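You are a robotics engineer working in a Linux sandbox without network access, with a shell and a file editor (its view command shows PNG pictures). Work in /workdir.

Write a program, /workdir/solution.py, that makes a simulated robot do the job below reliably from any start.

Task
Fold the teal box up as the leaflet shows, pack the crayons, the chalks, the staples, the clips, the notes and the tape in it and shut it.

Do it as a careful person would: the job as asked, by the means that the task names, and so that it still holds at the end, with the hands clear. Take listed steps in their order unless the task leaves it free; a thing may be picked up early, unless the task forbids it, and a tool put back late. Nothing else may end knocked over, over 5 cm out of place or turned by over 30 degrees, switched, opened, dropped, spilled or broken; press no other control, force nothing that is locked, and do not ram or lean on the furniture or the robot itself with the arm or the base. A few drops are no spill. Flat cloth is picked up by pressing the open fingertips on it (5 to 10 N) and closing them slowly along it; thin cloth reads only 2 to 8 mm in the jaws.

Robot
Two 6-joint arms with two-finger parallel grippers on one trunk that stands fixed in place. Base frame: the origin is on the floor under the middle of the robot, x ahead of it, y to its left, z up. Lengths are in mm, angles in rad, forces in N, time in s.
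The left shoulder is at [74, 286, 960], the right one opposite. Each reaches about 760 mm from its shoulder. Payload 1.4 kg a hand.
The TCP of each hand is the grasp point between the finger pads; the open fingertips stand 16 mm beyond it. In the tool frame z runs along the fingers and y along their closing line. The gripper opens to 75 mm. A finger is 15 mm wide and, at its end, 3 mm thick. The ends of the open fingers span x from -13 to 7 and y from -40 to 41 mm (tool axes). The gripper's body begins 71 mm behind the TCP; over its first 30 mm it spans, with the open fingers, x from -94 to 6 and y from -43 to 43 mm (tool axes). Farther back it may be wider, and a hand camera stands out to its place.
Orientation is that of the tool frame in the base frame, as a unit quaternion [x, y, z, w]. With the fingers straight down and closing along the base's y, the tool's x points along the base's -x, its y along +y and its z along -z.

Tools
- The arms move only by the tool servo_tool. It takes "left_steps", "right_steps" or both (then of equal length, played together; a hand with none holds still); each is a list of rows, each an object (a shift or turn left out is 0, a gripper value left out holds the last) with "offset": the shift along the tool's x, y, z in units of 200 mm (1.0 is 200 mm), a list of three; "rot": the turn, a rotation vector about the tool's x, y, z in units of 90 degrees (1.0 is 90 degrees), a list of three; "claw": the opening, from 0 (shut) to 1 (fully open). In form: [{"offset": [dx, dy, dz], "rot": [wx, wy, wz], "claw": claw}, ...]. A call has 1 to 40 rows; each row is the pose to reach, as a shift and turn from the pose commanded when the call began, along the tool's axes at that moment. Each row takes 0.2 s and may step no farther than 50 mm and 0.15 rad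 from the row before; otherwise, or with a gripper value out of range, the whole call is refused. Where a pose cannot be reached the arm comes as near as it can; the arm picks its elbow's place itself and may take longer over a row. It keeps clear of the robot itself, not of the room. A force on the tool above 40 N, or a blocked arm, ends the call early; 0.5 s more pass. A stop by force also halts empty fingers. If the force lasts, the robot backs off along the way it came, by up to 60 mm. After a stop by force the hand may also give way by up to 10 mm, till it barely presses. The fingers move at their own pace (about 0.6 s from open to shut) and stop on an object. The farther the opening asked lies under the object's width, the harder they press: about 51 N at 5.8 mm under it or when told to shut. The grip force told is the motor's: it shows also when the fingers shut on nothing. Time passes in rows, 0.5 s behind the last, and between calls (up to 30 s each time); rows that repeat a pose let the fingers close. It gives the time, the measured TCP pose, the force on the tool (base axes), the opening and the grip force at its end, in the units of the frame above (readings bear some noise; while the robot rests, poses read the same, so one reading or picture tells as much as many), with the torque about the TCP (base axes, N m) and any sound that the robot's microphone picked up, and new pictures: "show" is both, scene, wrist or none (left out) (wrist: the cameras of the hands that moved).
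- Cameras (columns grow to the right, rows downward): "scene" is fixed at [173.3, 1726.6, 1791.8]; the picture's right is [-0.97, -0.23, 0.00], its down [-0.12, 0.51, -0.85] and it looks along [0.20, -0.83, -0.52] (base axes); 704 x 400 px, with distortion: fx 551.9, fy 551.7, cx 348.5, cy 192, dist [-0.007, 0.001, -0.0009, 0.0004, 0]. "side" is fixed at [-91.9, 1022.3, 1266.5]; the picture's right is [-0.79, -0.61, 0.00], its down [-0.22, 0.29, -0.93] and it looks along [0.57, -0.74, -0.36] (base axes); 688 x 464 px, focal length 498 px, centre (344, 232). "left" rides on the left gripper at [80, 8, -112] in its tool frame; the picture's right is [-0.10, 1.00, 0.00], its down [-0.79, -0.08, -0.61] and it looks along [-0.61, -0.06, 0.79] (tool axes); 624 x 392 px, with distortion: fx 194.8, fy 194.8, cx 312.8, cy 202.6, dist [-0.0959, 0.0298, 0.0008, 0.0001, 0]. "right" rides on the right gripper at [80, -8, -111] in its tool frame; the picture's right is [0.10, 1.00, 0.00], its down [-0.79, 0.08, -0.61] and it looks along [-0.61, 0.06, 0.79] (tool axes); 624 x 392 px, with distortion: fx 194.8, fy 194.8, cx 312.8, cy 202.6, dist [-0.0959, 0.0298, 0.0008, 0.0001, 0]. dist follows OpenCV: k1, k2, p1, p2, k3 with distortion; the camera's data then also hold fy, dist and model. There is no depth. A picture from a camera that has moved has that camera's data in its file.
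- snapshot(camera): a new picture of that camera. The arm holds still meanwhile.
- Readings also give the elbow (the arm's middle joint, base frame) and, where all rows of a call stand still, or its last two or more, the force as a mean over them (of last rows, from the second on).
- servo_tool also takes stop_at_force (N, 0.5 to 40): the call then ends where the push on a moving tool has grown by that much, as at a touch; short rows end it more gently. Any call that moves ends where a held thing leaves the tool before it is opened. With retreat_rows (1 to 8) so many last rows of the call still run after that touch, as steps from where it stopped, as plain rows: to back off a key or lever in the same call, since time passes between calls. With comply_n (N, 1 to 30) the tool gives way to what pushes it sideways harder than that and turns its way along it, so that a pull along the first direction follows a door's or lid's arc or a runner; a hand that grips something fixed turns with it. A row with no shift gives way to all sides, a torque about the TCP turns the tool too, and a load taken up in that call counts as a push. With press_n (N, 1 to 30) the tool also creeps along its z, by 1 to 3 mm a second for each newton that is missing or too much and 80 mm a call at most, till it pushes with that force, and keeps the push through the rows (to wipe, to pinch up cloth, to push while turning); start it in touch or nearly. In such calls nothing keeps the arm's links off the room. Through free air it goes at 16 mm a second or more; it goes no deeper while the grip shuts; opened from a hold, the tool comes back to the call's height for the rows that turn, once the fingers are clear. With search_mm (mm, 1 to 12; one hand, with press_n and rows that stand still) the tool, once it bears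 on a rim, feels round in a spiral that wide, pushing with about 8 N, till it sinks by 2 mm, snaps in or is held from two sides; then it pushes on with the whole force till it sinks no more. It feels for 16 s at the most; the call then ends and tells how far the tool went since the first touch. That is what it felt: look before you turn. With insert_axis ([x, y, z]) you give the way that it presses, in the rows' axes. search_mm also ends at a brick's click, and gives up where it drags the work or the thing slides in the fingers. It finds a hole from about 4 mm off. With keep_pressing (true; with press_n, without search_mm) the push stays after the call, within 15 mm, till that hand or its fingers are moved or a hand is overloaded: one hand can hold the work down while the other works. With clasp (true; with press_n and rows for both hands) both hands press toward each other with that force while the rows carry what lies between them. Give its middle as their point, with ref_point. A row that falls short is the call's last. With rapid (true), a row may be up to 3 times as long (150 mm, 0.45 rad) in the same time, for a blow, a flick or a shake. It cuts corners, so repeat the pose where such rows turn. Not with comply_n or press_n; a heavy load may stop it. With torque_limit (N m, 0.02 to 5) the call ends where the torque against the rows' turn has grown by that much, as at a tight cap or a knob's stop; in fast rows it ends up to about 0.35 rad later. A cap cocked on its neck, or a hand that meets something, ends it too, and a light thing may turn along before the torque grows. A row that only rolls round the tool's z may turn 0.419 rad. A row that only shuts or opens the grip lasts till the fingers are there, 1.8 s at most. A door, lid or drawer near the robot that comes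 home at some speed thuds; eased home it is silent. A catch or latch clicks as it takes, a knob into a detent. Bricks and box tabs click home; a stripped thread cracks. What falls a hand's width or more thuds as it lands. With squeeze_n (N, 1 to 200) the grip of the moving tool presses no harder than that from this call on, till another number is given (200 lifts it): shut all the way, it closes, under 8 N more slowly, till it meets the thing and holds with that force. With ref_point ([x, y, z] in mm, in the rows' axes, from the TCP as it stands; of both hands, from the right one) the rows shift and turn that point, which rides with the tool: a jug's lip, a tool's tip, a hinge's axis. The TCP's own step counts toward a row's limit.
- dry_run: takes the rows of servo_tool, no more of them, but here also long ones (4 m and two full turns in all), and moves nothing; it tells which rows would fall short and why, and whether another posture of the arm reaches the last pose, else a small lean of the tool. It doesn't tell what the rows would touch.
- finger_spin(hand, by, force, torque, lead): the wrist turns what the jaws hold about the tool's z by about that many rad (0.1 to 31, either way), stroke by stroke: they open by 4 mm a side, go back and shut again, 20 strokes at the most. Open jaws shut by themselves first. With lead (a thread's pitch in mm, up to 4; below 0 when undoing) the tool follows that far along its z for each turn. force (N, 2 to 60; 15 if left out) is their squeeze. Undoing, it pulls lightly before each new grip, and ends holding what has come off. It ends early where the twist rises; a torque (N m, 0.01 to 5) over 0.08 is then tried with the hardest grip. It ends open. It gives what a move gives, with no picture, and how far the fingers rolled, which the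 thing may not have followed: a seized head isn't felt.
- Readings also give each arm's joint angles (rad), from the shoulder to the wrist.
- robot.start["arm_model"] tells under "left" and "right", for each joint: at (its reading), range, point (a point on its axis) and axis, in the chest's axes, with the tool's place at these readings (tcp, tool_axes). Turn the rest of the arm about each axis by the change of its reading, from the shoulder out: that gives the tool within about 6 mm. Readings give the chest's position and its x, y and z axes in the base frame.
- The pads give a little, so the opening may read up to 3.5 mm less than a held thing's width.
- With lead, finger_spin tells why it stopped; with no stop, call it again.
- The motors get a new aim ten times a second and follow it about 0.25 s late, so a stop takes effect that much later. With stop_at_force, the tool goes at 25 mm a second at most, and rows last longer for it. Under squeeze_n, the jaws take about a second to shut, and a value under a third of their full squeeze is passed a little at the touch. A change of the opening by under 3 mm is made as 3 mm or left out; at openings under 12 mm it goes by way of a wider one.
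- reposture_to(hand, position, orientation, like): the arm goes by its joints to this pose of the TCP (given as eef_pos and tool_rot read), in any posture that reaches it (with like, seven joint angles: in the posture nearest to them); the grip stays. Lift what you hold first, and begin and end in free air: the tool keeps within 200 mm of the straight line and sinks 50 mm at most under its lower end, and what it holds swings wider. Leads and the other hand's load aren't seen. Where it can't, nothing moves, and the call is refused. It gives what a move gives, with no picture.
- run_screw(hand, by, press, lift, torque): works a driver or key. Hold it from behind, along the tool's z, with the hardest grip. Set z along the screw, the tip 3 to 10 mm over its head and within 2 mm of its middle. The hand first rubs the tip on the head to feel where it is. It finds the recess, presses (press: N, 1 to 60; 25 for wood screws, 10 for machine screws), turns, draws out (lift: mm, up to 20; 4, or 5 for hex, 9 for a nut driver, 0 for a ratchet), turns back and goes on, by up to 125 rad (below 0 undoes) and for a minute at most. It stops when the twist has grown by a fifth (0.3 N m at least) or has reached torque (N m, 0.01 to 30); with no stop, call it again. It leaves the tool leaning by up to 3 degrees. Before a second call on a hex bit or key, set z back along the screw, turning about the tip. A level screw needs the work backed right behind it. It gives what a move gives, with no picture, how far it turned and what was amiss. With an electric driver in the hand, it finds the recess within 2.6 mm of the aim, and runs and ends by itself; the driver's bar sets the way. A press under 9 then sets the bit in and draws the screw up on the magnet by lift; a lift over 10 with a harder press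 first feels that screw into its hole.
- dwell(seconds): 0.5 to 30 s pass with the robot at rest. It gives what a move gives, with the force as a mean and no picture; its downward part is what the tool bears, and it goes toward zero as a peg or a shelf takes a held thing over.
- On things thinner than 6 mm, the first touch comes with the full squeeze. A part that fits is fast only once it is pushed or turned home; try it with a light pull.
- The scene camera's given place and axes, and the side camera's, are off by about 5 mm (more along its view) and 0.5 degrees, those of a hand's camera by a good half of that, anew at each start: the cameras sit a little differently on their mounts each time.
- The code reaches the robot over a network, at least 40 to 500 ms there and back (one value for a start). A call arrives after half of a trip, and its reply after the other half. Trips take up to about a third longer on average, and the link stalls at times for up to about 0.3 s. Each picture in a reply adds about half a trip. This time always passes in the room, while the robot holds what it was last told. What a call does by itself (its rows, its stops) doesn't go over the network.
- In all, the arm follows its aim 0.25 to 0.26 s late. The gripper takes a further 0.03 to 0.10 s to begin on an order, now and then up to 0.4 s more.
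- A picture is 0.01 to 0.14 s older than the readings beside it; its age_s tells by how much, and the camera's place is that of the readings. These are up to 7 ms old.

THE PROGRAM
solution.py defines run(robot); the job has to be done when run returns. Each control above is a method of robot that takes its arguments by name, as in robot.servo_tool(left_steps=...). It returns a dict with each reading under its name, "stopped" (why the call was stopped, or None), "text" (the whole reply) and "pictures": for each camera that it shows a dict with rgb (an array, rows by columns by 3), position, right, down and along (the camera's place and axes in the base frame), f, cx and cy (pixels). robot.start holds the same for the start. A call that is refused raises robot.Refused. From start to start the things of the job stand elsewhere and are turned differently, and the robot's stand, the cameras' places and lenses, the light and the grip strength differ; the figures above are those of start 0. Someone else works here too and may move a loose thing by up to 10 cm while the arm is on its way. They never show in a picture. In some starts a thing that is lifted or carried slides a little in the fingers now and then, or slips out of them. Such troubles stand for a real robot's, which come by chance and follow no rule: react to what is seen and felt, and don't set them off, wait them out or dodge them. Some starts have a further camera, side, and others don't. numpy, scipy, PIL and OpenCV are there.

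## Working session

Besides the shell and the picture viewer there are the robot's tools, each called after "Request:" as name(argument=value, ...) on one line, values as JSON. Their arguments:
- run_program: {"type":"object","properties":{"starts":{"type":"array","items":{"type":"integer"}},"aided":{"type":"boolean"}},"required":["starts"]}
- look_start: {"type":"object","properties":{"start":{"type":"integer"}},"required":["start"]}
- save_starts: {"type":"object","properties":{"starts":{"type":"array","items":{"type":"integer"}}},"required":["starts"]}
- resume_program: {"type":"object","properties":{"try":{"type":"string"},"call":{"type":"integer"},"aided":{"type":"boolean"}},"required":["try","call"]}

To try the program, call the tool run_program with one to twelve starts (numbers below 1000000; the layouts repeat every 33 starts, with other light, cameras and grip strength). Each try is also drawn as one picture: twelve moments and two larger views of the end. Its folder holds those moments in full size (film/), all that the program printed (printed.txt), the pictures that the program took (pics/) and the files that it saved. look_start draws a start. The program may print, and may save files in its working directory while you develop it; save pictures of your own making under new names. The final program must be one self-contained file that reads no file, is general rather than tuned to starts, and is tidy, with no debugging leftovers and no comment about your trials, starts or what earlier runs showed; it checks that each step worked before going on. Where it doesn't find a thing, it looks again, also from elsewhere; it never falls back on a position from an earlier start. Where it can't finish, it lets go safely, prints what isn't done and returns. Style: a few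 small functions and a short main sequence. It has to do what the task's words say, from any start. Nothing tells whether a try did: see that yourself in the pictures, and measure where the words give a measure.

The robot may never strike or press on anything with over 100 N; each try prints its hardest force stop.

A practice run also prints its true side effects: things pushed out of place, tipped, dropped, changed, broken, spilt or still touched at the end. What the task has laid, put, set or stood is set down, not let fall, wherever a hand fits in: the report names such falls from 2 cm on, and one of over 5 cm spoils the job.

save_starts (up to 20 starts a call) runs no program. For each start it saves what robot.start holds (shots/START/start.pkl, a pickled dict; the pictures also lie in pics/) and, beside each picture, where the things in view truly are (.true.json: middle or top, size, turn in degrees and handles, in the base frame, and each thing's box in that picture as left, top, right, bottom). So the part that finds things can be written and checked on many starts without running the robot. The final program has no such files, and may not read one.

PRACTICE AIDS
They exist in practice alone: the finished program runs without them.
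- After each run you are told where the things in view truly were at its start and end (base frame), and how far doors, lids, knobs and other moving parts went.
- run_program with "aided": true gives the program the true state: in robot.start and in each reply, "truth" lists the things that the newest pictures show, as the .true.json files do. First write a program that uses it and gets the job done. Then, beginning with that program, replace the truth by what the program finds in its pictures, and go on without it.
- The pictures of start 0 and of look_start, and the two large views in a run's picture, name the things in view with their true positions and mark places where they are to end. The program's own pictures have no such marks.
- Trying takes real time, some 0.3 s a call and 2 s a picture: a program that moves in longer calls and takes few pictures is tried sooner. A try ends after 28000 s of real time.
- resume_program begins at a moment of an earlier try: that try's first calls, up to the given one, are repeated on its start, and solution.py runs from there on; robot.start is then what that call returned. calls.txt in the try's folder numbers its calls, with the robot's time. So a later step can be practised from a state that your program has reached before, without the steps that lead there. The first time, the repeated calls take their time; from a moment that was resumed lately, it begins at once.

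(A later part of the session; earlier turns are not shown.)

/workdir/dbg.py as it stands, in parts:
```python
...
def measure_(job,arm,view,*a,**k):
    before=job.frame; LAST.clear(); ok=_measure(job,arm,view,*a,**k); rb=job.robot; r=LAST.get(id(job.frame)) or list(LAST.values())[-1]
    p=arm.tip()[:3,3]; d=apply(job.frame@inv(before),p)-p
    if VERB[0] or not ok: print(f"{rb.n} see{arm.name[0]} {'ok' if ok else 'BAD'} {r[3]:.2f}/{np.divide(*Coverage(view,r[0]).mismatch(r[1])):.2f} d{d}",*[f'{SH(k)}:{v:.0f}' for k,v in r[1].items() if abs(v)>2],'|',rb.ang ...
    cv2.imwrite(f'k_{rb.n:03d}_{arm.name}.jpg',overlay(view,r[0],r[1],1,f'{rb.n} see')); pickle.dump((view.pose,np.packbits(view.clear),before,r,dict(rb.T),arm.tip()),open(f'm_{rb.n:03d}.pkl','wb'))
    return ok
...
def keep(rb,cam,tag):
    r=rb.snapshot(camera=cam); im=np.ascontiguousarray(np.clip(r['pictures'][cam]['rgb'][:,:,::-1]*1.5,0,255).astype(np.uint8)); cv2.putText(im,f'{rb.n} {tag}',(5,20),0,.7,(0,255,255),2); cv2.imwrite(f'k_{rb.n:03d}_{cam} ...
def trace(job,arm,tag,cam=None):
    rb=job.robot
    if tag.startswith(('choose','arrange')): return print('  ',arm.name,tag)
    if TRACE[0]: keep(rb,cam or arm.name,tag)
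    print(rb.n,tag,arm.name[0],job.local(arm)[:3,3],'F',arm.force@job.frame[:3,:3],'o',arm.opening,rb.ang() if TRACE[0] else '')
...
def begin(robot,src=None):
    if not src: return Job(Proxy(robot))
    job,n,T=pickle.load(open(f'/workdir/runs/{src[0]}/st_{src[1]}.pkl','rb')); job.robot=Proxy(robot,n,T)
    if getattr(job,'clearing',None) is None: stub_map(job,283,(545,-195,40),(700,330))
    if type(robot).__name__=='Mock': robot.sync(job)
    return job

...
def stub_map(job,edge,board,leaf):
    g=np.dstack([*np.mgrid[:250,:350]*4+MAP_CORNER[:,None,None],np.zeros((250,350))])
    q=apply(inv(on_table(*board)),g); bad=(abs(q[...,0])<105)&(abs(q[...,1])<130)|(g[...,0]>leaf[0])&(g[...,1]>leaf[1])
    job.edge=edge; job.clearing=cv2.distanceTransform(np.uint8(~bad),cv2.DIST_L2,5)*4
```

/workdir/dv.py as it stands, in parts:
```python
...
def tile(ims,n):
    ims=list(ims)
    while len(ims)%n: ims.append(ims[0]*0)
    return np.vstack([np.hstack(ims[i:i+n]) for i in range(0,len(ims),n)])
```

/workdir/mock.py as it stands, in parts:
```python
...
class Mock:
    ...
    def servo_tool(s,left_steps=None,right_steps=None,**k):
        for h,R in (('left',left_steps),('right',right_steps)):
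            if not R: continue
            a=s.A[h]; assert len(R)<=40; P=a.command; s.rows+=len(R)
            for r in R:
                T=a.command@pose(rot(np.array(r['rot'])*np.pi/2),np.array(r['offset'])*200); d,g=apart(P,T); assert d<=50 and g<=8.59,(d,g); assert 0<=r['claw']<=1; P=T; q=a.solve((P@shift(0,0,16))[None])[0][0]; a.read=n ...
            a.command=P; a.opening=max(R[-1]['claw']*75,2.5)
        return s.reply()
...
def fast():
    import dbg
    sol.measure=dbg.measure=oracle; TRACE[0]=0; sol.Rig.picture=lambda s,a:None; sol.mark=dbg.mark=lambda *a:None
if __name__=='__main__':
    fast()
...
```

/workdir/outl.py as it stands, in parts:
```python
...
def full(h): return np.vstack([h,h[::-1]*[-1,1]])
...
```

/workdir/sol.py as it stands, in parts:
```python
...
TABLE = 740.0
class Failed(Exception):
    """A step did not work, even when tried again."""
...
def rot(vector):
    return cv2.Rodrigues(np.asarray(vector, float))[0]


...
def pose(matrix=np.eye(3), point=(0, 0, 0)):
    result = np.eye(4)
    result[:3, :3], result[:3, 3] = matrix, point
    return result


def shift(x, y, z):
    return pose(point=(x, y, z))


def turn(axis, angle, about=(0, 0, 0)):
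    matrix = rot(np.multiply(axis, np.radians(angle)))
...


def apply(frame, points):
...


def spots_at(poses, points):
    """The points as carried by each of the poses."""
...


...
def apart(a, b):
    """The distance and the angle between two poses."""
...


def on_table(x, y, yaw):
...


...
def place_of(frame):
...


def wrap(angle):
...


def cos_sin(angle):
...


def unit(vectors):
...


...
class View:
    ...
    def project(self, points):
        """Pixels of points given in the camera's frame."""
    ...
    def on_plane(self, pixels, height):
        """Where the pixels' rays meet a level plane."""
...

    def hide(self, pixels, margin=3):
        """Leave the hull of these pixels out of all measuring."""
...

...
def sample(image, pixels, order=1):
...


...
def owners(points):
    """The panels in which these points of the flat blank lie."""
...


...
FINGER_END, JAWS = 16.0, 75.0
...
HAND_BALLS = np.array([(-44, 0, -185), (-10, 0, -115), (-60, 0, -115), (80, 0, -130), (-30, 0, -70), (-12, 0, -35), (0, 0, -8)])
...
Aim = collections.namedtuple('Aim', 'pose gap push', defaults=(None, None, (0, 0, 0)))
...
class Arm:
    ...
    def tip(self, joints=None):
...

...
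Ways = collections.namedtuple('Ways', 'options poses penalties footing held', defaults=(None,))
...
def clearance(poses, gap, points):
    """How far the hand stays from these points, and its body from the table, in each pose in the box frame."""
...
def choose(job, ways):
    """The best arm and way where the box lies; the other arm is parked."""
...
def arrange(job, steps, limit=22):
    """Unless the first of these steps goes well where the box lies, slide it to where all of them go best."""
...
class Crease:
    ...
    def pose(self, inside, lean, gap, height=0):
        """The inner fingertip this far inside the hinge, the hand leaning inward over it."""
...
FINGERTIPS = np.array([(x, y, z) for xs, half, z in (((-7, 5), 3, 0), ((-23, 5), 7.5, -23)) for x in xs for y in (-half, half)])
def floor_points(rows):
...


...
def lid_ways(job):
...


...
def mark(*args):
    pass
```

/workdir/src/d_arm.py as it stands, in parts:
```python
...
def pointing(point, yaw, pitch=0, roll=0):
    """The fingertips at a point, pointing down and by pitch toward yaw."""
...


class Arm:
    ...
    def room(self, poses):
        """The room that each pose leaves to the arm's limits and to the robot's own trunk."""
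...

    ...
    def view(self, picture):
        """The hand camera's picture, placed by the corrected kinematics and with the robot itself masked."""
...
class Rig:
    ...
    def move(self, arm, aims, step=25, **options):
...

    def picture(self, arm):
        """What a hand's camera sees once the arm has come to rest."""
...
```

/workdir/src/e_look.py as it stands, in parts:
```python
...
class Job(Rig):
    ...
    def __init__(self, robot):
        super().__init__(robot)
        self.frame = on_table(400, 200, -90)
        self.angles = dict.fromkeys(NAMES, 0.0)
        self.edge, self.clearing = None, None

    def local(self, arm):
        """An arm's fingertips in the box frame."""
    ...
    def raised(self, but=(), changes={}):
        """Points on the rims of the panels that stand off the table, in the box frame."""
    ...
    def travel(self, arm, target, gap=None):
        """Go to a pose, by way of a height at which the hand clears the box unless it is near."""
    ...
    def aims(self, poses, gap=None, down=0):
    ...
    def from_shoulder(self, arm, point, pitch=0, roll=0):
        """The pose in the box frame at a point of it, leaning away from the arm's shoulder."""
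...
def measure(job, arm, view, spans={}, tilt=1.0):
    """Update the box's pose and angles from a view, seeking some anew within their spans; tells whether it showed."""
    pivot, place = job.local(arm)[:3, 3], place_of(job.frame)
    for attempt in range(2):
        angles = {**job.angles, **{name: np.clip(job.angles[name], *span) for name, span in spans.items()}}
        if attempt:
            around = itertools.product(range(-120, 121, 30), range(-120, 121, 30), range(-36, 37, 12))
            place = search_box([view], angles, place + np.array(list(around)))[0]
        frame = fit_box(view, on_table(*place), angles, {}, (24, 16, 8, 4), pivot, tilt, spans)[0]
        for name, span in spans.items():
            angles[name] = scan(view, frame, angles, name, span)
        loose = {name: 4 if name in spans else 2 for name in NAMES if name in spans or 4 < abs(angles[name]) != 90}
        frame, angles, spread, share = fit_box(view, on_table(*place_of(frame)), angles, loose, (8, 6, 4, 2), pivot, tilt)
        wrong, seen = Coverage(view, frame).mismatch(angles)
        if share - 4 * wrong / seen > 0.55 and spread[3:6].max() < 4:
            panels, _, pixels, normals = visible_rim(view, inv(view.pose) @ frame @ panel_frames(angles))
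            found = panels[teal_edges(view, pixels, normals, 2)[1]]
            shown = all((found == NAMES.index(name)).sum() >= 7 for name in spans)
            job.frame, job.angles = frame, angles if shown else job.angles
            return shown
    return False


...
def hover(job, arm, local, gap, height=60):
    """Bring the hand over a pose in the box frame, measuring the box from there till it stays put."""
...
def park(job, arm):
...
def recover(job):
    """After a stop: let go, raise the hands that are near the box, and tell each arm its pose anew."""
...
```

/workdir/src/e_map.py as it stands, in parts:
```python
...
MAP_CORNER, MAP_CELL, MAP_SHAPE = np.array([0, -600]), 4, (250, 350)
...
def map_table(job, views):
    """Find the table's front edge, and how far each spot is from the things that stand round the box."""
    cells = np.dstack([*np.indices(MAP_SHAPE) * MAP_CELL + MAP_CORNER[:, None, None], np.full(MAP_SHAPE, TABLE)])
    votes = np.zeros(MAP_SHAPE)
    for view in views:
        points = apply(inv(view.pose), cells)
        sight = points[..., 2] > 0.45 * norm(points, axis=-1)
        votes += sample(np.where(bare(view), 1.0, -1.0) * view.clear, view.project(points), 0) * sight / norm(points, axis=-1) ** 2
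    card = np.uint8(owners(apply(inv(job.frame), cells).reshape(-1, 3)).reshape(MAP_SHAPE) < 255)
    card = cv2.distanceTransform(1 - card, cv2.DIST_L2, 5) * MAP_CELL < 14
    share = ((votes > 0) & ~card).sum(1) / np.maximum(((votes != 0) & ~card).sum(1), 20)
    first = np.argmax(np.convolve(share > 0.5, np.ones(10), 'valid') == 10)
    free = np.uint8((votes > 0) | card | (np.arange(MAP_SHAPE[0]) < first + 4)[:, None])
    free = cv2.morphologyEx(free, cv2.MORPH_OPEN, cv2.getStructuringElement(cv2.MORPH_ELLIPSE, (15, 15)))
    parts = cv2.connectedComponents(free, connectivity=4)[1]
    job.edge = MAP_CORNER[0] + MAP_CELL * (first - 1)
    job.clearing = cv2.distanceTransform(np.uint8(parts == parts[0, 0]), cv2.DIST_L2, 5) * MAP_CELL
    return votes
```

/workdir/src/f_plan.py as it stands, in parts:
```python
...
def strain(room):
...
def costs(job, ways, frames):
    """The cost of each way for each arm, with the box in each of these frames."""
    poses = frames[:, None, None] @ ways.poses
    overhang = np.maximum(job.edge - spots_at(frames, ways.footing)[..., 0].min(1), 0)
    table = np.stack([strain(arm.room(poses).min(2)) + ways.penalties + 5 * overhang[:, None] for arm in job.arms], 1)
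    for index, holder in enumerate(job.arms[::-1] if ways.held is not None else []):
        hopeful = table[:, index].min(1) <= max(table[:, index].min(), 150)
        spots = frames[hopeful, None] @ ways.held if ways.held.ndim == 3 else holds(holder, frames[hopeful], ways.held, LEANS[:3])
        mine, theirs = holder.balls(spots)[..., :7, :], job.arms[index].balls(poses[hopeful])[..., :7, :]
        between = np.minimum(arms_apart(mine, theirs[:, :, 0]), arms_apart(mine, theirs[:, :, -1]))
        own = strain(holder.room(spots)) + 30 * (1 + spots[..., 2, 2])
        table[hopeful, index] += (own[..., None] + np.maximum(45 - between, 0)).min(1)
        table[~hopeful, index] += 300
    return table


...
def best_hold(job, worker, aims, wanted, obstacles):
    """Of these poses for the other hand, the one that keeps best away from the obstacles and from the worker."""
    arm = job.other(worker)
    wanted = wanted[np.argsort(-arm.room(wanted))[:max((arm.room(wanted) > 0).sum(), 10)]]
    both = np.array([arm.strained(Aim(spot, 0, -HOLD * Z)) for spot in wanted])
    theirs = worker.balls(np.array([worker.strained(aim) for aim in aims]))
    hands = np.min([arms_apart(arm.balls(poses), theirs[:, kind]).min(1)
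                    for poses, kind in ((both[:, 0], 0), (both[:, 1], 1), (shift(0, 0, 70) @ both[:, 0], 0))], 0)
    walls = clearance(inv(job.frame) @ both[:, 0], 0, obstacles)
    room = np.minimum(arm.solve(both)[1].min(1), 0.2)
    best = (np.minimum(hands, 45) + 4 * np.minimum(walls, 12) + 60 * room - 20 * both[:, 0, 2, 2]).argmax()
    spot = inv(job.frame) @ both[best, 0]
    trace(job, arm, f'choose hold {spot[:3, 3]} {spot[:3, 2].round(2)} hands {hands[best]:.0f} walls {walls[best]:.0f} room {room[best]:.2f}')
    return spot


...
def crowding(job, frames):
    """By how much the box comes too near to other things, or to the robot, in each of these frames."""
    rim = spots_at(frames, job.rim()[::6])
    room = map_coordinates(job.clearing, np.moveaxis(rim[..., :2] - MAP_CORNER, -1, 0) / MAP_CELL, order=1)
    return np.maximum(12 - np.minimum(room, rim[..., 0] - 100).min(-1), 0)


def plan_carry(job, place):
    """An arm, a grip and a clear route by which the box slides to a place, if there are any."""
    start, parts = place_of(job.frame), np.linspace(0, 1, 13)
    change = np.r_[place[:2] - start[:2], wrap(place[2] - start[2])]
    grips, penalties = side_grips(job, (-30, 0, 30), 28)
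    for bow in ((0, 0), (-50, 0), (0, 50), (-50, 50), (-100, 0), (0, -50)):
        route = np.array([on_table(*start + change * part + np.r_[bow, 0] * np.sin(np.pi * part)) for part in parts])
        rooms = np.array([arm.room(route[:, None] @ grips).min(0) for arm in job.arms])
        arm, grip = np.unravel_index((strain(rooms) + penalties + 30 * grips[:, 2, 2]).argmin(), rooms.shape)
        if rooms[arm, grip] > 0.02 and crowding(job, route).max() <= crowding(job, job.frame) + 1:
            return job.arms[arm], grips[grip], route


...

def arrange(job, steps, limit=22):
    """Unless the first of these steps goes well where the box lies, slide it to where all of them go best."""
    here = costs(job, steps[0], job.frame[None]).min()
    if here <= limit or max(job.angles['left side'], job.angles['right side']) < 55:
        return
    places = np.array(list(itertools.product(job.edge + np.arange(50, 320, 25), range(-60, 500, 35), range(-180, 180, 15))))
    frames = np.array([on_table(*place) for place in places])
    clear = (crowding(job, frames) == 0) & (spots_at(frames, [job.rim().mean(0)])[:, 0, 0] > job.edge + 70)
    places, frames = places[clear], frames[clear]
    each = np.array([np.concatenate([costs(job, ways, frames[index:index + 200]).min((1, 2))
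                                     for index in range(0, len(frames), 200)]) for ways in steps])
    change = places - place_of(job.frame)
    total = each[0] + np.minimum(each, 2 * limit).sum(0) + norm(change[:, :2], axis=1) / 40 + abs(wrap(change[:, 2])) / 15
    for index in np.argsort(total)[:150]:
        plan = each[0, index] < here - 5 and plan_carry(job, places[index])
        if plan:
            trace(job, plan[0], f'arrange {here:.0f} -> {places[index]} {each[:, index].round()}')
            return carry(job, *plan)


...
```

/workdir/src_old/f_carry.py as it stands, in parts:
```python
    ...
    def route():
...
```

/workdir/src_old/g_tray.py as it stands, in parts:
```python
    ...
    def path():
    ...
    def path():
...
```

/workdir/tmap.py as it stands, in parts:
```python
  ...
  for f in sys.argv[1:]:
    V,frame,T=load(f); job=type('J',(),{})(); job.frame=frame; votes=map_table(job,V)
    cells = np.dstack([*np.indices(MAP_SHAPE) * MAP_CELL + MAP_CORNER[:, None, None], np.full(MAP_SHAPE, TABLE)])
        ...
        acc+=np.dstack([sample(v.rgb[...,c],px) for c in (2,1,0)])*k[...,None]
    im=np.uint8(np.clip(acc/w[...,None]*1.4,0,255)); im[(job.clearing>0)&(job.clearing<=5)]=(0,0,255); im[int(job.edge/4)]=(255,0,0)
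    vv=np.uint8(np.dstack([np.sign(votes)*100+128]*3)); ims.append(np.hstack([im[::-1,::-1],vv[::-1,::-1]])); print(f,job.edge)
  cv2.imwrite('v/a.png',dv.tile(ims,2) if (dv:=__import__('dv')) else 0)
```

View /workdir/v/a.png

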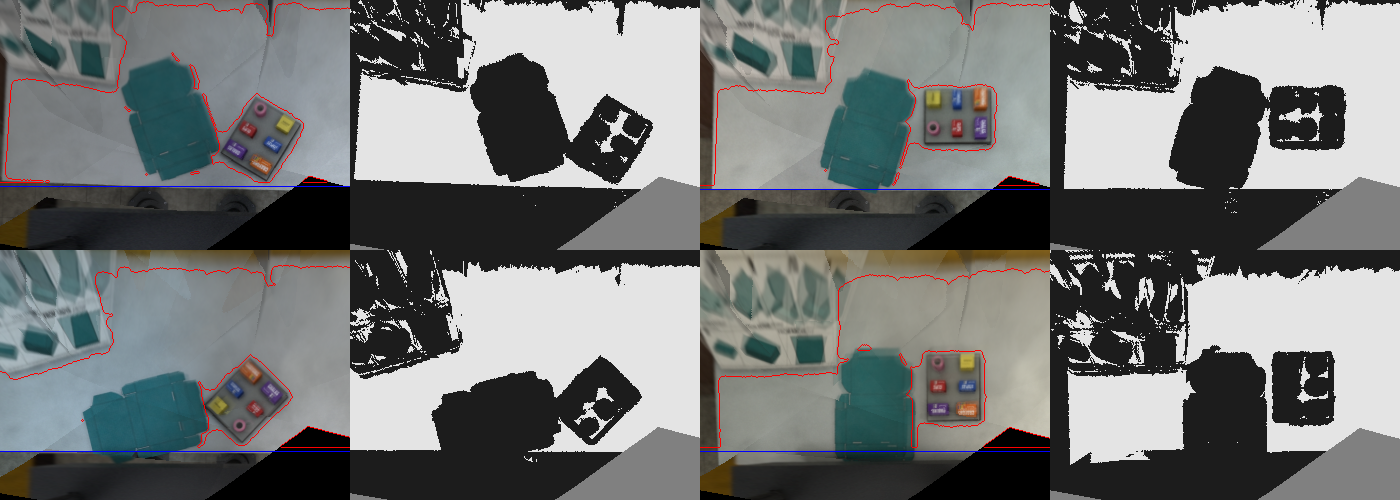

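```bash
cd /workdir; python3 - <<'E'
p='src/e_map.py'; s=open(p).read()
a=s.index("    free = np.uint8((votes > 0)")
s=s[:a]+'''    free = np.uint8((votes > 0) | card | (np.arange(MAP_SHAPE[0]) < first + 6)[:, None])
    for operation, size in ((cv2.MORPH_OPEN, 15), (cv2.MORPH_CLOSE, 5)):
        free = cv2.morphologyEx(free, operation, cv2.getStructuringElement(cv2.MORPH_ELLIPSE, (size, size)))
    parts = cv2.connectedComponents(free, connectivity=4)[1]
    board = np.min([norm((cells - frame[:3, 3])[..., :2], axis=-1) for frame in job.things.values()], 0) < 120
    job.edge = MAP_CORNER[0] + MAP_CELL * (first - 1)
    job.clearing, job.airspace = (cv2.distanceTransform(np.uint8(mask), cv2.DIST_L2, 5) * MAP_CELL
                                  for mask in (parts == parts[0, 0], (parts == parts[0, 0]) | board | (cells[..., 1] < 0)))
    return votes


def on_map(image, points):
    return map_coordinates(image, np.moveaxis(points[..., :2] - MAP_CORNER, -1, 0) / MAP_CELL, order=1, mode='nearest')


def intrusion(job, poses):
    """By how much the hand comes too near to the leaflet, which leans back, in each of these poses."""
    balls = spots_at(poses, HAND_BALLS[[0, 2, 3, 4]])
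    return np.maximum([105, 65, 50, 55] - on_map(job.airspace, balls - 0.45 * X * (balls[..., 2:] - TABLE)), 0).max(-1)
'''
open(p,'w').write(s)
p='src/f_plan.py'; s=open(p).read()
s=s.replace("""    table = np.stack([strain(arm.room(poses).min(2)) + ways.penalties + 5 * overhang[:, None] for arm in job.arms], 1)
""","""    table = np.stack([strain(arm.room(poses).min(2)) for arm in job.arms], 1) + ways.penalties
    table += 5 * overhang[:, None, None] + 3 * intrusion(job, poses).max(2)[:, None]
""")
s=s.replace("own = strain(holder.room(spots)) + 30 * (1 + spots[..., 2, 2])","own = strain(holder.room(spots)) + 30 * (1 + spots[..., 2, 2]) + 3 * intrusion(job, spots)")
s=s.replace("""    room = map_coordinates(job.clearing, np.moveaxis(rim[..., :2] - MAP_CORNER, -1, 0) / MAP_CELL, order=1)
    return np.maximum(12 - np.minimum(room, rim[..., 0] - 100).min(-1), 0)""","""    return np.maximum(12 - np.minimum(on_map(job.clearing, rim), rim[..., 0] - 100).min(-1), 0)""")
s=s.replace("""        rooms = np.array([arm.room(route[:, None] @ grips).min(0) for arm in job.arms])
""","""        rooms = np.array([arm.room(route[:, None] @ grips).min(0) for arm in job.arms])
        rooms -= intrusion(job, route[:, None] @ grips).max(0) / 50
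""")
s=s.replace("best = (np.minimum(hands, 45) + 4 * np.minimum(walls, 12) + 60 * room - 20 * both[:, 0, 2, 2]).argmax()",
 "walls = np.minimum(walls, 12) - intrusion(job, both[:, 0])\n    best = (np.minimum(hands, 45) + 4 * walls + 60 * room - 20 * both[:, 0, 2, 2]).argmax()")
open(p,'w').write(s)
p='src/e_look.py'; s=open(p).read()
s=s.replace("        self.edge, self.clearing = None, None\n","        self.things, self.packed = {}, []\n        self.edge, self.clearing, self.airspace = None, None, None\n")
s=s.replace("""    pivot, place = job.local(arm)[:3, 3], place_of(job.frame)
    for attempt""","""    pivot, place = job.local(arm)[:3, 3], place_of(job.frame)
    for patch in (patch for name in THINGS for patch in patches(view, name)):
        view.hide(patch, 4)
    for attempt""")
open(p,'w').write(s)
E
cat > src/c_things.py <<'E'
# ---------------------------------------------------------------- the things to pack and how they are seen

# A thing's frame lies in the middle of its bottom, with x along its length.  Its slot is where that goes in the box.
Thing = collections.namedtuple('Thing', 'size hue slot')
THINGS = {'crayons': Thing((75, 48, 18), 20, (-60, 0, 3)), 'chalks': Thing((75, 44, 18), 267, (0, 0, 3)),
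          'staples': Thing((62, 34, 17), 224, (-60, 0, 21)), 'clips': Thing((56, 38, 18), 0, (0, 0, 21)),
          'notes': Thing((50, 50, 18), 51, (60, 0, 3)), 'tape': Thing((43, 43, 18), 339, (60, 0, 21))}
BOARD = TABLE + 12


def corners_of(name):
    length, width, height = THINGS[name].size
    rim = np.array(cos_sin(np.arange(0, 360, 15))).T if name == 'tape' else np.array([(1, 1), (1, -1), (-1, -1), (-1, 1)])
    return np.array([(x * length / 2, y * width / 2, z) for x, y in rim for z in (0, height)])


def patches(view, name):
    """The outlines of the patches of a thing's colour."""
    off = abs(wrap(view.hue - THINGS[name].hue))
    mask = np.uint8((off < (5.5 if name == 'notes' else 9)) & (view.colour > 0.25) & (view.value > 0.22))
    mask = cv2.morphologyEx(mask, cv2.MORPH_OPEN, np.ones((2, 2), np.uint8), anchor=(0, 0))
    count, parts = cv2.connectedComponents(cv2.dilate(mask, np.ones((7, 7), np.uint8)))
    found = [np.argwhere((parts == part) & (mask > 0))[:, ::-1] for part in range(1, count)]
    return [cv2.convexHull(np.int32(pixels))[:, 0] for pixels in found if len(pixels) >= 40]


def fit_thing(view, name, patch, level):
    """The frame of a thing standing at this level that fits a patch best, and by how many mm it misses."""
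    directions, rays = np.array(cos_sin(np.arange(0, 360, 10))), view.rays(patch)
    towards = unit(unit(rays).mean(0))
    facing = rot(unit(np.cross(Z, towards)) * np.arccos(towards[2]))
    middle = view.on_plane([patch.mean(0)], level + 9)[0]
    distance = norm(middle - view.pose[:3, 3])

    def extents(points):
        points = points @ facing
        return distance * (points[:, :2] / points[:, 2:] @ directions).max(0)

    def frame_of(x):
        return shift(x[0], x[1], level) @ turn(Z, x[2])

    def misses(x):
        return extents(apply(inv(view.pose) @ frame_of(x), corners_of(name))) - extents(rays)

    best = min((least_squares(misses, [*middle[:2], yaw], max_nfev=12) for yaw in (0, 60, 120)), key=lambda fit: fit.cost)
    return np.sqrt(np.mean(best.fun ** 2)), frame_of(best.x)


def locate(views, name, levels=(BOARD, TABLE), worst=6):
    """The frame of a thing by the view that shows it best, or None."""
    fits = [(miss + 0.3 * (level != levels[0]), frame) for view in views for patch in patches(view, name) for level in levels
            if norm(view.on_plane([patch.mean(0)], level)[0] - [450, 0, TABLE]) < 600
            for miss, frame in [fit_thing(view, name, patch, level)]]
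    miss, frame = min(fits, key=lambda fit: fit[0], default=(np.inf, None))
    trace(None, None, f'locate {name} {miss:.1f} {None if frame is None else (frame[:3, 3].round(), place_of(frame)[2].round())} {sorted(round(f[0], 1) for f in fits)[:9]}')
    return frame if miss < worst else None
E
cat mk.py; python3 - <<'E'
p='/workdir/dbg.py'; s=open(p).read()
s=s.replace("""    rb=job.robot
    if tag.startswith(('choose'""","""    if job is None: return print('  ',tag)
    rb=job.robot
    if tag.startswith(('choose'""")
s=s.replace("    if getattr(job,'clearing',None) is None: stub_map(job,283,(545,-195,40),(700,330))\n","    if getattr(job,'airspace',None) is None: stub_map(job,283,(545,-195,40),(700,330))\n    job.__dict__.setdefault('things',{}); job.__dict__.setdefault('packed',[])\n")
s+="; job.airspace=cv2.distanceTransform(np.uint8(~((g[...,0]>leaf[0])&(g[...,1]>leaf[1]))),cv2.DIST_L2,5)*4\n" if not s.endswith('\n') else "    job.airspace=cv2.distanceTransform(np.uint8(~((g[...,0]>leaf[0])&(g[...,1]>leaf[1]))),cv2.DIST_L2,5)*4\n"
open(p,'w').write(s)
p='/workdir/tmap.py'; s=open(p).read()
s=s.replace("job.frame=frame; votes","job.frame=frame; t0=time.time(); job.things={k:locate(V,k) for k in THINGS}; print(time.time()-t0); b=T['teal box']; W=on_table(*b['centre'][:2],b['yaw'])@inv(frame); print([(k,(apply(W,f[:3,3])-T[k]['centre'])[:2].round(),round((place_of(W@f)[2]-T[k]['yaw']+45)%90-45)) for k,f in job.things.items()]); votes")
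s=s.replace("im[int(job.edge/4)]","im[(job.airspace>0)&(job.airspace<=5)]=(0,255,0); im[int(job.edge/4)]")
open(p,'w').write(s)
E
python3 mk.py; python3 tmap.py runs/074_start*/survey.pkl | sed 's/array//g;s/np.float64//g'
```

```text
import glob
open('/workdir/sol.py','w').write('\n\n'.join(open(f).read() for f in sorted(glob.glob('/workdir/src/[a-z]_*.py'))))
   locate crayons 1.0 (([ 333., -248.,  752.]), (59.0)) [(1.0), (1.2), (1.8), (1.8), (4.7), (4.9), (9.8), (10.2)]
   locate chalks 1.1 (([ 395., -152.,  740.]), (59.0)) [(1.1), (1.5), (1.9), (2.1), (2.1), (2.3), (2.7), (2.8), (2.8)]
   locate staples 1.0 (([ 410., -294.,  740.]), (59.0)) [(1.0), (1.5), (1.6), (1.7), (1.8), (1.8), (2.2), (2.2), (4.9)]
   locate clips 0.9 (([ 474., -199.,  740.]), (59.0)) [(0.9), (0.9), (1.0), (1.2), (1.4), (1.5), (1.8), (2.0), (3.5)]
   locate notes 1.0 (([ 484., -340.,  752.]), (147.0)) [(1.0), (1.0), (1.3), (1.3), (1.3), (1.4), (1.7), (2.0), (2.2)]
   locate tape 0.5 (([ 540., -249.,  752.]), (1.0)) [(0.5), (0.6), (0.7), (0.8), (1.0), (1.3), (2.0), (2.1), (2.3)]
1.9245500564575195
[('crayons', ([ 0., -9.]), 0), ('chalks', ([ 5., -7.]), 0), ('staples', ([ 2., -9.]), 1), ('clips', ([ 9., -8.]), 0), ('notes', ([  2., -10.]), -2), ('tape', ([ -1., -12.]), 32)]
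runs/074_start0/survey.pkl 252
   locate crayons 1.1 (([ 586., -321.,  740.]), (2.0)) [(1.1), (1.3), (1.4), (1.4), (1.4), (1.8), (1.8), (1.9), (2.4)]
   locate chalks 0.8 (([ 479., -327.,  740.]), (0.0)) [(0.8), (1.7), (1.9), (2.0), (2.7), (2.9), (3.0), (3.1), (3.8)]
   locate staples 1.7 (([ 590., -235.,  740.]), (0.0)) [(1.7), (1.8), (1.9), (2.0), (2.3), (2.3), (2.4), (2.6), (4.5)]
   locate clips 0.8 (([ 471., -234.,  740.]), (-1.0)) [(0.8), (1.1), (1.2), (1.2), (1.3), (1.4), (1.4), (1.6), (1.7)]
   locate notes 0.9 (([ 580., -146.,  740.]), (89.0)) [(0.9), (1.0), (1.2), (1.3), (1.3), (1.4), (1.6), (1.6), (12.3)]
   locate tape 0.4 (([ 470., -149.,  752.]), (121.0)) [(0.4), (0.5), (0.6), (1.0), (1.0), (1.1), (1.1), (1.2), (1.3)]
1.9466242790222168
[('crayons', ([ 6., -6.]), 2), ('chalks', ([  9., -12.]), 0), ('staples', ([10., -8.]), 0), ('clips', ([ 0., -7.]), -1), ('notes', ([-0., -7.]), -1), ('tape', ([ -0., -10.]), 31)]
runs/074_start11/survey.pkl 240
   locate crayons 1.1 (([ 502., -217.,  740.]), (48.0)) [(1.1), (1.2), (1.5), (1.6), (1.6), (1.8), (2.0), (2.7), (6.3)]
   locate chalks 1.9 (([ 426., -290.,  740.]), (46.0)) [(1.9), (2.1), (2.6), (2.6), (2.9), (3.0), (3.4), (3.6), (5.6)]
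   locate staples 0.8 (([ 438., -154.,  740.]), (48.0)) [(0.8), (0.9), (1.1), (1.2), (1.3), (1.3), (1.7), (1.8), (1.9)]
   locate clips 0.9 (([ 359., -236.,  740.]), (48.0)) [(0.9), (0.9), (1.0), (1.1), (1.3), (1.4), (4.7), (5.0), (16.6)]
   locate notes 1.1 (([373., -91., 740.]), (47.0)) [(1.1), (1.2), (1.4), (1.7), (1.7), (1.8), (1.8), (2.2), (20.0)]
   locate tape 0.7 (([ 288., -172.,  740.]), (58.0)) [(0.7), (0.7), (0.9), (1.9), (6.2), (6.3)]
1.879979133605957
[('crayons', ([  9., -17.]), 2), ('chalks', ([  8., -11.]), 0), ('staples', ([  7., -15.]), 2), ('clips', ([  5., -19.]), 1), ('notes', ([  5., -13.]), 1), ('tape', ([ -4., -16.]), 12)]
runs/074_start4/survey.pkl 192
   locate crayons 0.9 (([ 356., -274.,  752.]), (92.0)) [(0.9), (1.3), (1.7), (2.2), (2.7), (3.2), (3.8), (4.4), (31.9)]
   locate chalks 1.8 (([ 358., -162.,  740.]), (91.0)) [(1.8), (2.3), (2.4), (3.1), (3.8), (4.4), (9.1), (9.6), (14.7)]
   locate staples 1.1 (([ 437., -273.,  740.]), (90.0)) [(1.1), (1.2), (1.3), (1.5), (1.7), (1.7), (2.0), (2.5), (3.9)]
   locate clips 1.1 (([ 435., -163.,  740.]), (91.0)) [(1.1), (1.1), (1.1), (1.2), (1.4), (1.6), (1.7), (1.7), (2.7)]
   locate notes 1.1 (([ 532., -271.,  752.]), (3.0)) [(1.1), (1.2), (1.2), (1.5), (1.5), (1.6), (1.7), (1.9), (2.8)]
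   locate tape 0.4 (([ 527., -166.,  752.]), (2.0)) [(0.4), (0.8), (1.0), (1.1), (1.3), (1.3), (2.2), (2.5), (8.5)]
1.9432735443115234
[('crayons', ([ 12., -20.]), 5), ('chalks', ([ 10., -18.]), 3), ('staples', ([  6., -16.]), 3), ('clips', ([ -1., -16.]), 3), ('notes', ([ 12., -12.]), 5), ('tape', ([  3., -16.]), 5)]
runs/074_start8/survey.pkl 192
```

```bash
cd /workdir; cat > src/e_map.py <<'E'
# ---------------------------------------------------------------- the table

MAP_CORNER, MAP_CELL, MAP_SHAPE = np.array([0, -600]), 4, (250, 350)
MAP_POINTS = np.dstack([*np.indices(MAP_SHAPE) * MAP_CELL + MAP_CORNER[:, None, None], np.full(MAP_SHAPE, TABLE)])


def survey(job):
    """Pictures of the whole table, from high above it."""
    views = []
    for arm, looks in ((job.left, ((40, 25), (0, 0), (-15, 30))), (job.right, ((30, 0), (10, 30), (-20, 20)))):
        for yaw, pitch in looks:
            job.travel(arm, pointing(arm.shoulder + apply(turn(Z, yaw), [260 + 3 * pitch, 0, 40]), yaw, pitch), JAWS)
            views.append(job.picture(arm))
        park(job, arm)
    return views


def bare(view):
    """Where a picture shows something like the bare table: grey, bright and smooth."""
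    shade = cv2.GaussianBlur(np.log(view.value + 0.1), (0, 0), 1.2)
    return (view.colour < 0.1) & (view.value > 0.6) & (np.hypot(*np.gradient(shade)) < 0.017)


def poll(views, masks):
    """For each spot of the table, the views' votes for and against its lying in their masks; near ones weigh most."""
    votes = np.zeros(MAP_SHAPE)
    for view, mask in zip(views, masks):
        points = apply(inv(view.pose), MAP_POINTS)
        weight = (unit(points)[..., 2] > 0.45) / norm(points, axis=-1) ** 2
        votes += weight * sample(np.where(mask, 1.0, -1.0) * view.clear, view.project(points), 0)
    return votes


def distances(mask):
    """How far each spot of the table is from those in a mask."""
    return cv2.distanceTransform(np.uint8(~mask), cv2.DIST_L2, 5) * MAP_CELL


def map_table(job, views):
    """Find the table's front edge, and how far each spot is from all that stands round the box and from the leaflet."""
    votes = poll(views, map(bare, views))
    off_card = distances(owners(apply(inv(job.frame), MAP_POINTS).reshape(-1, 3)).reshape(MAP_SHAPE) < 255)
    share = ((votes > 0) & (off_card > 14)).sum(1) / np.maximum(((votes != 0) & (off_card > 14)).sum(1), 20)
    job.edge = MAP_POINTS[np.argmax(np.convolve(share > 0.5, np.ones(10), 'valid') == 10), 0, 0] - MAP_CELL
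    free = (votes > 0) | (off_card <= 14) | (MAP_POINTS[..., 0] < job.edge + 28)
    free = distances(distances(~free) > 28) <= 28
    free = distances(distances(free) > 10) > 10
    parts = cv2.connectedComponents(np.uint8(free), connectivity=4)[1]
    drawings = distances((poll(views, [view.teal for view in views]) > 0) & (off_card > 35) & (MAP_POINTS[..., 0] > job.edge))
    job.clearing, job.airspace = distances(parts != parts[0, 0]), distances((parts != parts[0, 0]) & (drawings < 110))


def on_map(image, points):
    return map_coordinates(image, np.moveaxis(points[..., :2] - MAP_CORNER, -1, 0) / MAP_CELL, order=1, mode='nearest')


def intrusion(job, poses):
    """By how much the hand comes too near to the leaflet, which leans back, in each of these poses."""
    balls = spots_at(poses, HAND_BALLS[[0, 2, 3, 4]])
    return np.maximum([105, 65, 50, 55] - on_map(job.airspace, balls - 0.45 * X * (balls[..., 2:] - TABLE)), 0).max(-1)
E
cat > src/i_pack.py <<'E'
# ---------------------------------------------------------------- packing

def grips_on(name):
    """Grips across a thing's width, in its frame, with the lowest corner of the fingertips on what it stands on."""
    yaws = range(0, 360, {'tape': 45, 'notes': 90}.get(name, 180))
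    hands = np.array([pointing((0, 0, 0), yaw, pitch) for yaw in yaws for pitch in range(-20, 51, 10)])
    tips = hands[:, :3, 2] * [8, 8, 0] - Z * spots_at(hands, FINGERTIPS[:4])[..., 2].min(1)[:, None]
    return np.array([shift(*tip) @ hand for tip, hand in zip(tips, hands)]), np.repeat(yaws, len(hands) // len(yaws))


def pack_ways(job, name):
    """The ways to take a thing from where it lies to its slot: the grip on it and its frame in the box."""
    (grips, yaws), frame, width = grips_on(name), job.things[name], THINGS[name].size[1]
    others = [apply(inv(frame) @ job.things[other], corners_of(other)) for other in job.things if other != name]
    room = clearance(grips, width + 24, np.vstack([*others, -Z * 1e3]))
    fetching = [strain(np.minimum(arm.room(frame @ grips), arm.room(frame @ shift(0, 0, 60) @ grips)))
                + 3 * intrusion(job, frame @ grips) + 10 * np.maximum(8 - room, 0) + 15 * (1 + grips[:, 2, 2]) for arm in job.arms]
    options = [(grip, shift(*THINGS[name].slot) @ turn(Z, way - yaw)) for way in (90, -90) for grip, yaw in zip(grips, yaws)]
    poses = np.array([[shift(0, 0, height) @ slot @ grip for height in (2, 70)] for grip, slot in options])
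    free = clearance(poses, width + 6, job.raised()).min(1)
    return Ways(options, poses, np.tile(fetching, 2) + 10 * np.maximum(4 - free, 0), floor_points([-60, 60]))


def level_of(job, frame):
    return BOARD if on_map(job.clearing, frame[None, :3, 3])[0] == 0 else TABLE


def seek(job, name):
    """Look for a thing all over the table."""
    for _ in range(2):
        frame = locate(survey(job), name, BOARD)
        if frame is not None:
            job.things[name] = frame
            return
    raise Failed(f'the {name} could not be found')


def sight(job, arm, name, grip):
    """Hover over a thing, looking till it stays put; tells whether it is about where it was thought to be."""
    for _ in range(3):
        known = job.things[name]
        job.travel(arm, known @ shift(0, 0, 60) @ grip, JAWS)
        seen = locate([job.picture(arm)], name, level_of(job, known))
        if seen is None:
            seek(job, name)
            return False
        period = {'tape': 1, 'notes': 90}.get(name, 180)
        twist = (place_of(seen)[2] - place_of(known)[2] + period / 2) % period - period / 2
        job.things[name] = pose(known[:3, :3], seen[:3, 3]) @ turn(Z, twist)
        distance, angle = apart(known, job.things[name])
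        if distance > 45 or angle > 20 or distance < 10:
            return distance < 10 and angle <= 20
    return False


def take(job, arm, name, grip):
    """Feel for what the thing stands on with the open fingertips, grip it and lift it; tells whether it is held."""
    width, spot = THINGS[name].size[1], job.things[name] @ grip
    job.move(arm, [Aim(shift(0, 0, 35) @ spot, min(width + 24, JAWS)), Aim(shift(0, 0, 10) @ spot)], step=12, squeeze_n=200)
    job.move(arm, [Aim(shift(0, 0, -7) @ spot, None, -2 * Z)], step=1.5)
    spot = shift(0, 0, (arm.tip() - spot)[2, 3] + 4.5) @ spot
    trace(job, arm, f'touch {(arm.tip() - job.things[name] @ grip)[:3, 3]}')
    job.move(arm, [Aim(spot)] * 2 + [Aim(spot, 0)] * 6, squeeze_n=20)
    if abs(arm.opening + 1 - width) < 5:
        job.move(arm, [Aim(shift(0, 0, 30) @ spot)], step=8)
    return abs(arm.opening + 1 - width) < 5


def put(job, arm, name, grip, slot):
    """Set the held thing down in its slot; tells whether it was held all the way."""
    width = THINGS[name].size[1]
    hover(job, arm, slot @ grip, None, 70)
    if arm.opening < width - 8:
        return False
    job.move(arm, job.aims([shift(0, 0, 10) @ slot @ grip]), step=10)
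    job.move(arm, job.aims([shift(0, 0, -3) @ slot @ grip], down=1.5), step=1.5)
    trace(job, arm, f'set {(job.local(arm) - slot @ grip)[:3, 3]}')
    here = shift(0, 0, (arm.tip() - arm.goal)[2, 3] + 1) @ arm.goal
    job.move(arm, [Aim(here, width + 7)] * 4 + [Aim(shift(0, 0, 70) @ here)], step=10, squeeze_n=200)
    return True


def is_packed(job, arm, name):
    """Whether the thing is seen lying in the box."""
    slot = THINGS[name].slot
    for height, roll in ((90, 0), (130, 50), (130, -50)):
        job.travel(arm, job.frame @ job.from_shoulder(arm, np.add(slot, Z * height), 10, roll), JAWS)
        view = job.picture(arm)
        spots = [apply(inv(job.frame), view.on_plane(patch, TABLE + slot[2] + 18)) for patch in patches(view, name)]
        if any((abs(spot.mean(0))[:2] < [90, 55]).all() and np.ptp(spot, axis=0).max() > 25 for spot in spots):
            return True
    return False


def pack(job, name, later):
    """Fetch a thing and set it down in the box."""
    for _ in range(6):
        try:
            arrange(job, [pack_ways(job, thing) for thing in (name, *later)] + [lid_ways(job)], 45)
            arm, (grip, slot) = choose(job, pack_ways(job, name))
            if not sight(job, arm, name, grip):
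                continue
            if take(job, arm, name, grip):
                put(job, arm, name, shift(0, 0, 2.5) @ grip, slot)
            else:
                job.move(arm, [Aim(None, JAWS)] * 4, squeeze_n=200)
                continue
        except Stopped:
            recover(job)
        if is_packed(job, arm, name):
            del job.things[name]
            return mark(job)
    raise Failed(f'the {name} could not be packed')
E
python3 - <<'E'
p='/workdir/src/c_things.py'; s=open(p).read()
a=s.index("def locate")
s=s[:a]+'''def locate(views, name, level):
    """The frame of a thing that stands at this level, by the view that shows it best, or None."""
    fits = [fit_thing(view, name, patch, level) for view in views for patch in patches(view, name)
            if norm(view.on_plane([patch.mean(0)], level)[0] - [450, 0, TABLE]) < 600]
    miss, frame = min(fits, key=lambda fit: fit[0], default=(np.inf, None))
    trace(None, None, f'locate {name} {miss:.1f} {None if frame is None else place_of(frame).round()} {np.sort([f[0] for f in fits])[:5]}')
    return frame if miss < 4.5 else None
'''
open(p,'w').write(s)
p='/workdir/tmap.py'; s=open(p).read()
s=s.replace("locate(V,k)","locate(V,k,BOARD)").replace("votes=map_table(job,V)","map_table(job,V)").replace("vv=np.uint8(np.dstack([np.sign(votes)*100+128]*3)); ims.append(np.hstack([im[::-1,::-1],vv[::-1,::-1]]))","ims.append(im[::-1,::-1])").replace("dv.tile(ims,2)","dv.tile(ims,4)")
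open(p,'w').write(s)
p='/workdir/src/e_look.py'; s=open(p).read()
s=s.replace("self.things, self.packed = {}, []","self.things = {}")
open(p,'w').write(s)
E
python3 mk.py; python3 tmap.py runs/074_start*/survey.pkl | grep -v locate| sed 's/array//g;s/np.float64//g'
```

```text
1.072340965270996
[('crayons', ([ 0., -9.]), 0), ('chalks', ([-0., -9.]), 0), ('staples', ([ -3., -12.]), 1), ('clips', ([  2., -11.]), 0), ('notes', ([  2., -10.]), -2), ('tape', ([ -1., -12.]), 32)]
runs/074_start0/survey.pkl 252.0
1.1135075092315674
[('crayons', ([ 0., -9.]), 0), ('chalks', ([  2., -10.]), 0), ('staples', ([ -1., -10.]), 0), ('clips', ([ -7., -12.]), -1), ('notes', ([ -2., -10.]), -1), ('tape', ([ -0., -10.]), 31)]
runs/074_start11/survey.pkl 240.0
1.0713086128234863
[('crayons', ([ -1., -14.]), 2), ('chalks', ([ 2., -9.]), 0), ('staples', ([-6., -1.]), 0), ('clips', ([ 1., -9.]), 1), ('notes', ([ 2., -1.]), 0), ('tape', ([-5., -1.]), 44)]
runs/074_start4/survey.pkl 192.0
1.0730311870574951
[('crayons', ([ 12., -20.]), 5), ('chalks', ([  5., -20.]), 4), ('staples', ([ 13., -16.]), 4), ('clips', ([  4., -18.]), 3), ('notes', ([ 12., -12.]), 5), ('tape', ([  3., -16.]), 5)]
runs/074_start8/survey.pkl 192.0
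```

View /workdir/v/a.png

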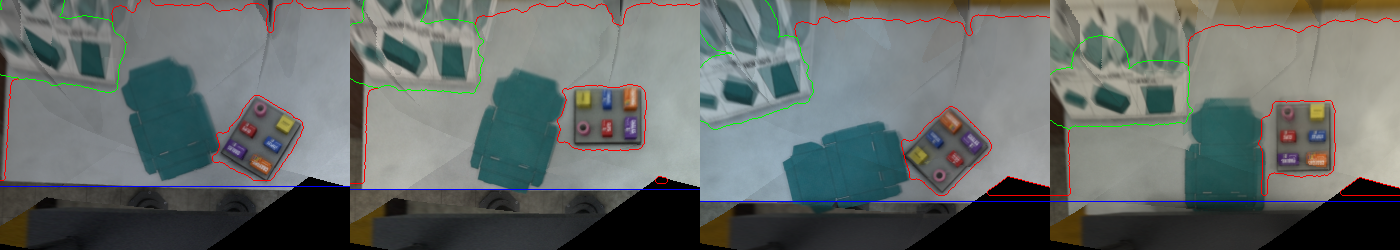

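```bash
cd /workdir; sed -i 's/drawings < 110/drawings < 160/' src/e_map.py; python3 mk.py
cat > solution.py <<'E'
import sys; sys.path.insert(0,'/workdir')
from dbg import *
def run(robot):
    job=begin(robot,('071_start15',580)); rb=job.robot
    if type(robot).__name__=='Mock': job.things={k:shift(*rb.T[k]['centre'][:2],BOARD)@turn(Z,rb.T[k]['yaw']) for k in THINGS}
    else:
        V=survey(job); job.things={k:locate(V,k,BOARD) for k in THINGS}
    names=list(THINGS)
    for i,name in enumerate(names):
        pack(job,name,names[i+1:])
        b=rb.T['teal box']; t=rb.T[name]; print('>>',name,apply(inv(on_table(*b['centre'][:2],b['yaw'])),t['centre']),wrap(t['yaw']-b['yaw']),t['tilt'])
    keep(rb,'left','end')
E
python3 - <<'E'
p='/workdir/mock.py'; s=open(p).read()
s=s.replace("sol.mark=dbg.mark=lambda *a:None","sol.mark=dbg.mark=lambda *a:None\n    sol.is_packed=lambda *a:True; sol.sight=lambda j,a,n,g:[j.travel(a,j.things[n]@shift(0,0,60)@g,75),setattr(j.robot.rb,'width',THINGS[n].size[1]-1)]; put=sol.put; sol.put=lambda j,*a:[put(j,*a),setattr(j.robot.rb,'width',2.5)]")
s=s.replace("a.opening=max(R[-1]['claw']*75,2.5)","a.opening=max(R[-1]['claw']*75,getattr(s,'width',2.5))")
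open(p,'w').write(s)
E
time python3 mock.py 15 2>&1 | grep -v '>>' | tail -32 | cut -c1-130
```

```text
   right choose 4
584 touch [ -2.25  -9.28 -12.68] r [ 149.99 -375.91    6.17] F [0. 0. 0.] o 72.0 
590 set [ 13.03  -8.33 -11.66] r [-46.97  -3.19  -2.95] F [0. 0. 0.] o 47 
   right choose 5
594 touch [ -1.94 -12.73 -15.89] r [ 213.24 -288.34    2.78] F [0. 0. 0.] o 68.0 
600 set [ 11.7   -9.33 -11.67] r [11.7  -4.18 -2.96] F [0. 0. 0.] o 43 
   right choose 4
604 touch [ -3.38  -9.53 -12.78] r [ 220.82 -426.07    6.99] F [0. 0. 0.] o 58.0 
610 set [ 13.08  -8.14 -11.66] r [-46.92  -3.    15.05] F [0. 0. 0.] o 33 
   right choose 7
614 touch [ -3.52 -12.89 -16.21] r [ 284.84 -339.23    3.39] F [0. 0. 0.] o 62.0 
620 set [ 12.79  -9.43 -11.82] r [12.79 -4.29 14.89] F [0. 0. 0.] o 37 
   left arrange 180 -> [358 115 -15] [ 1.  3. 15.]
   right choose 1
632 touch [ -3.85 -10.23 -13.55] r [ 305.44 -363.67    0.16] F [0. 0. 0.] o 74.0 
638 set [10.02 -6.1  -7.95] r [70.02 -3.36 -0.74] F [0. 0. 0.] o 49 
   right choose 3
642 touch [ -5.32 -14.22 -17.51] r [ 369.51 -275.31   -3.01] F [0. 0. 0.] o 67.0 
648 set [ 9.47 -7.23 -8.21] r [69.47 -3.23 17.79] F [0. 0. 0.] o 42 
rows 706
real	0m7.242s
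user	0m7.017s
sys	0m0.627s
```

```bash
cd /workdir; python3 - <<'E'
p='/workdir/src/f_plan.py'; s=open(p).read()
s=s.replace('''def arrange(job, steps, limit=22):
    """Unless the first of these steps goes well where the box lies, slide it to where all of them go best."""
    here = costs(job, steps[0], job.frame[None]).min()
''','''def arrange(job, steps, limit=30, urgent=1):
    """Unless the urgent first of these steps go well where the box lies, slide it to where all of them go best."""
    here = max(costs(job, ways, job.frame[None]).min() for ways in steps[:urgent])
''')
s=s.replace("total = each[0] + np.minimum","worst = each[:urgent].max(0)\n    total = worst + np.minimum")
s=s.replace("plan = each[0, index] < here - 5 and","plan = worst[index] < here - 10 and")
open(p,'w').write(s)
p='/workdir/src/i_pack.py'; s=open(p).read()
s=s.replace("""            arrange(job, [pack_ways(job, thing) for thing in (name, *later)] + [lid_ways(job)], 45)
""","""            steps = [pack_ways(job, thing) for thing in job.things] + [lid_ways(job)]
            arrange(job, steps, 40, len(steps) if len(job.things) == len(THINGS) else 1)
""").replace("def pack(job, name, later):","def pack(job, name):")
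open(p,'w').write(s)
E
sed -i 's/pack(job,name,names\[i+1:\])/pack(job,name)/' solution.py; python3 mk.py; time python3 mock.py 15 2>&1 | grep -E 'arrange|choose|rows|Error|line' | cut -c1-130
```

```text
   left arrange 180 -> [358 115 -15] [ 0.  1.  0.  2.  1.  3. 15.]
   right choose 0
   right choose 1
   right choose 0
   right choose 2
   right choose 1
   right choose 3
rows 669
real	0m8.423s
user	0m8.278s
sys	0m0.531s
```

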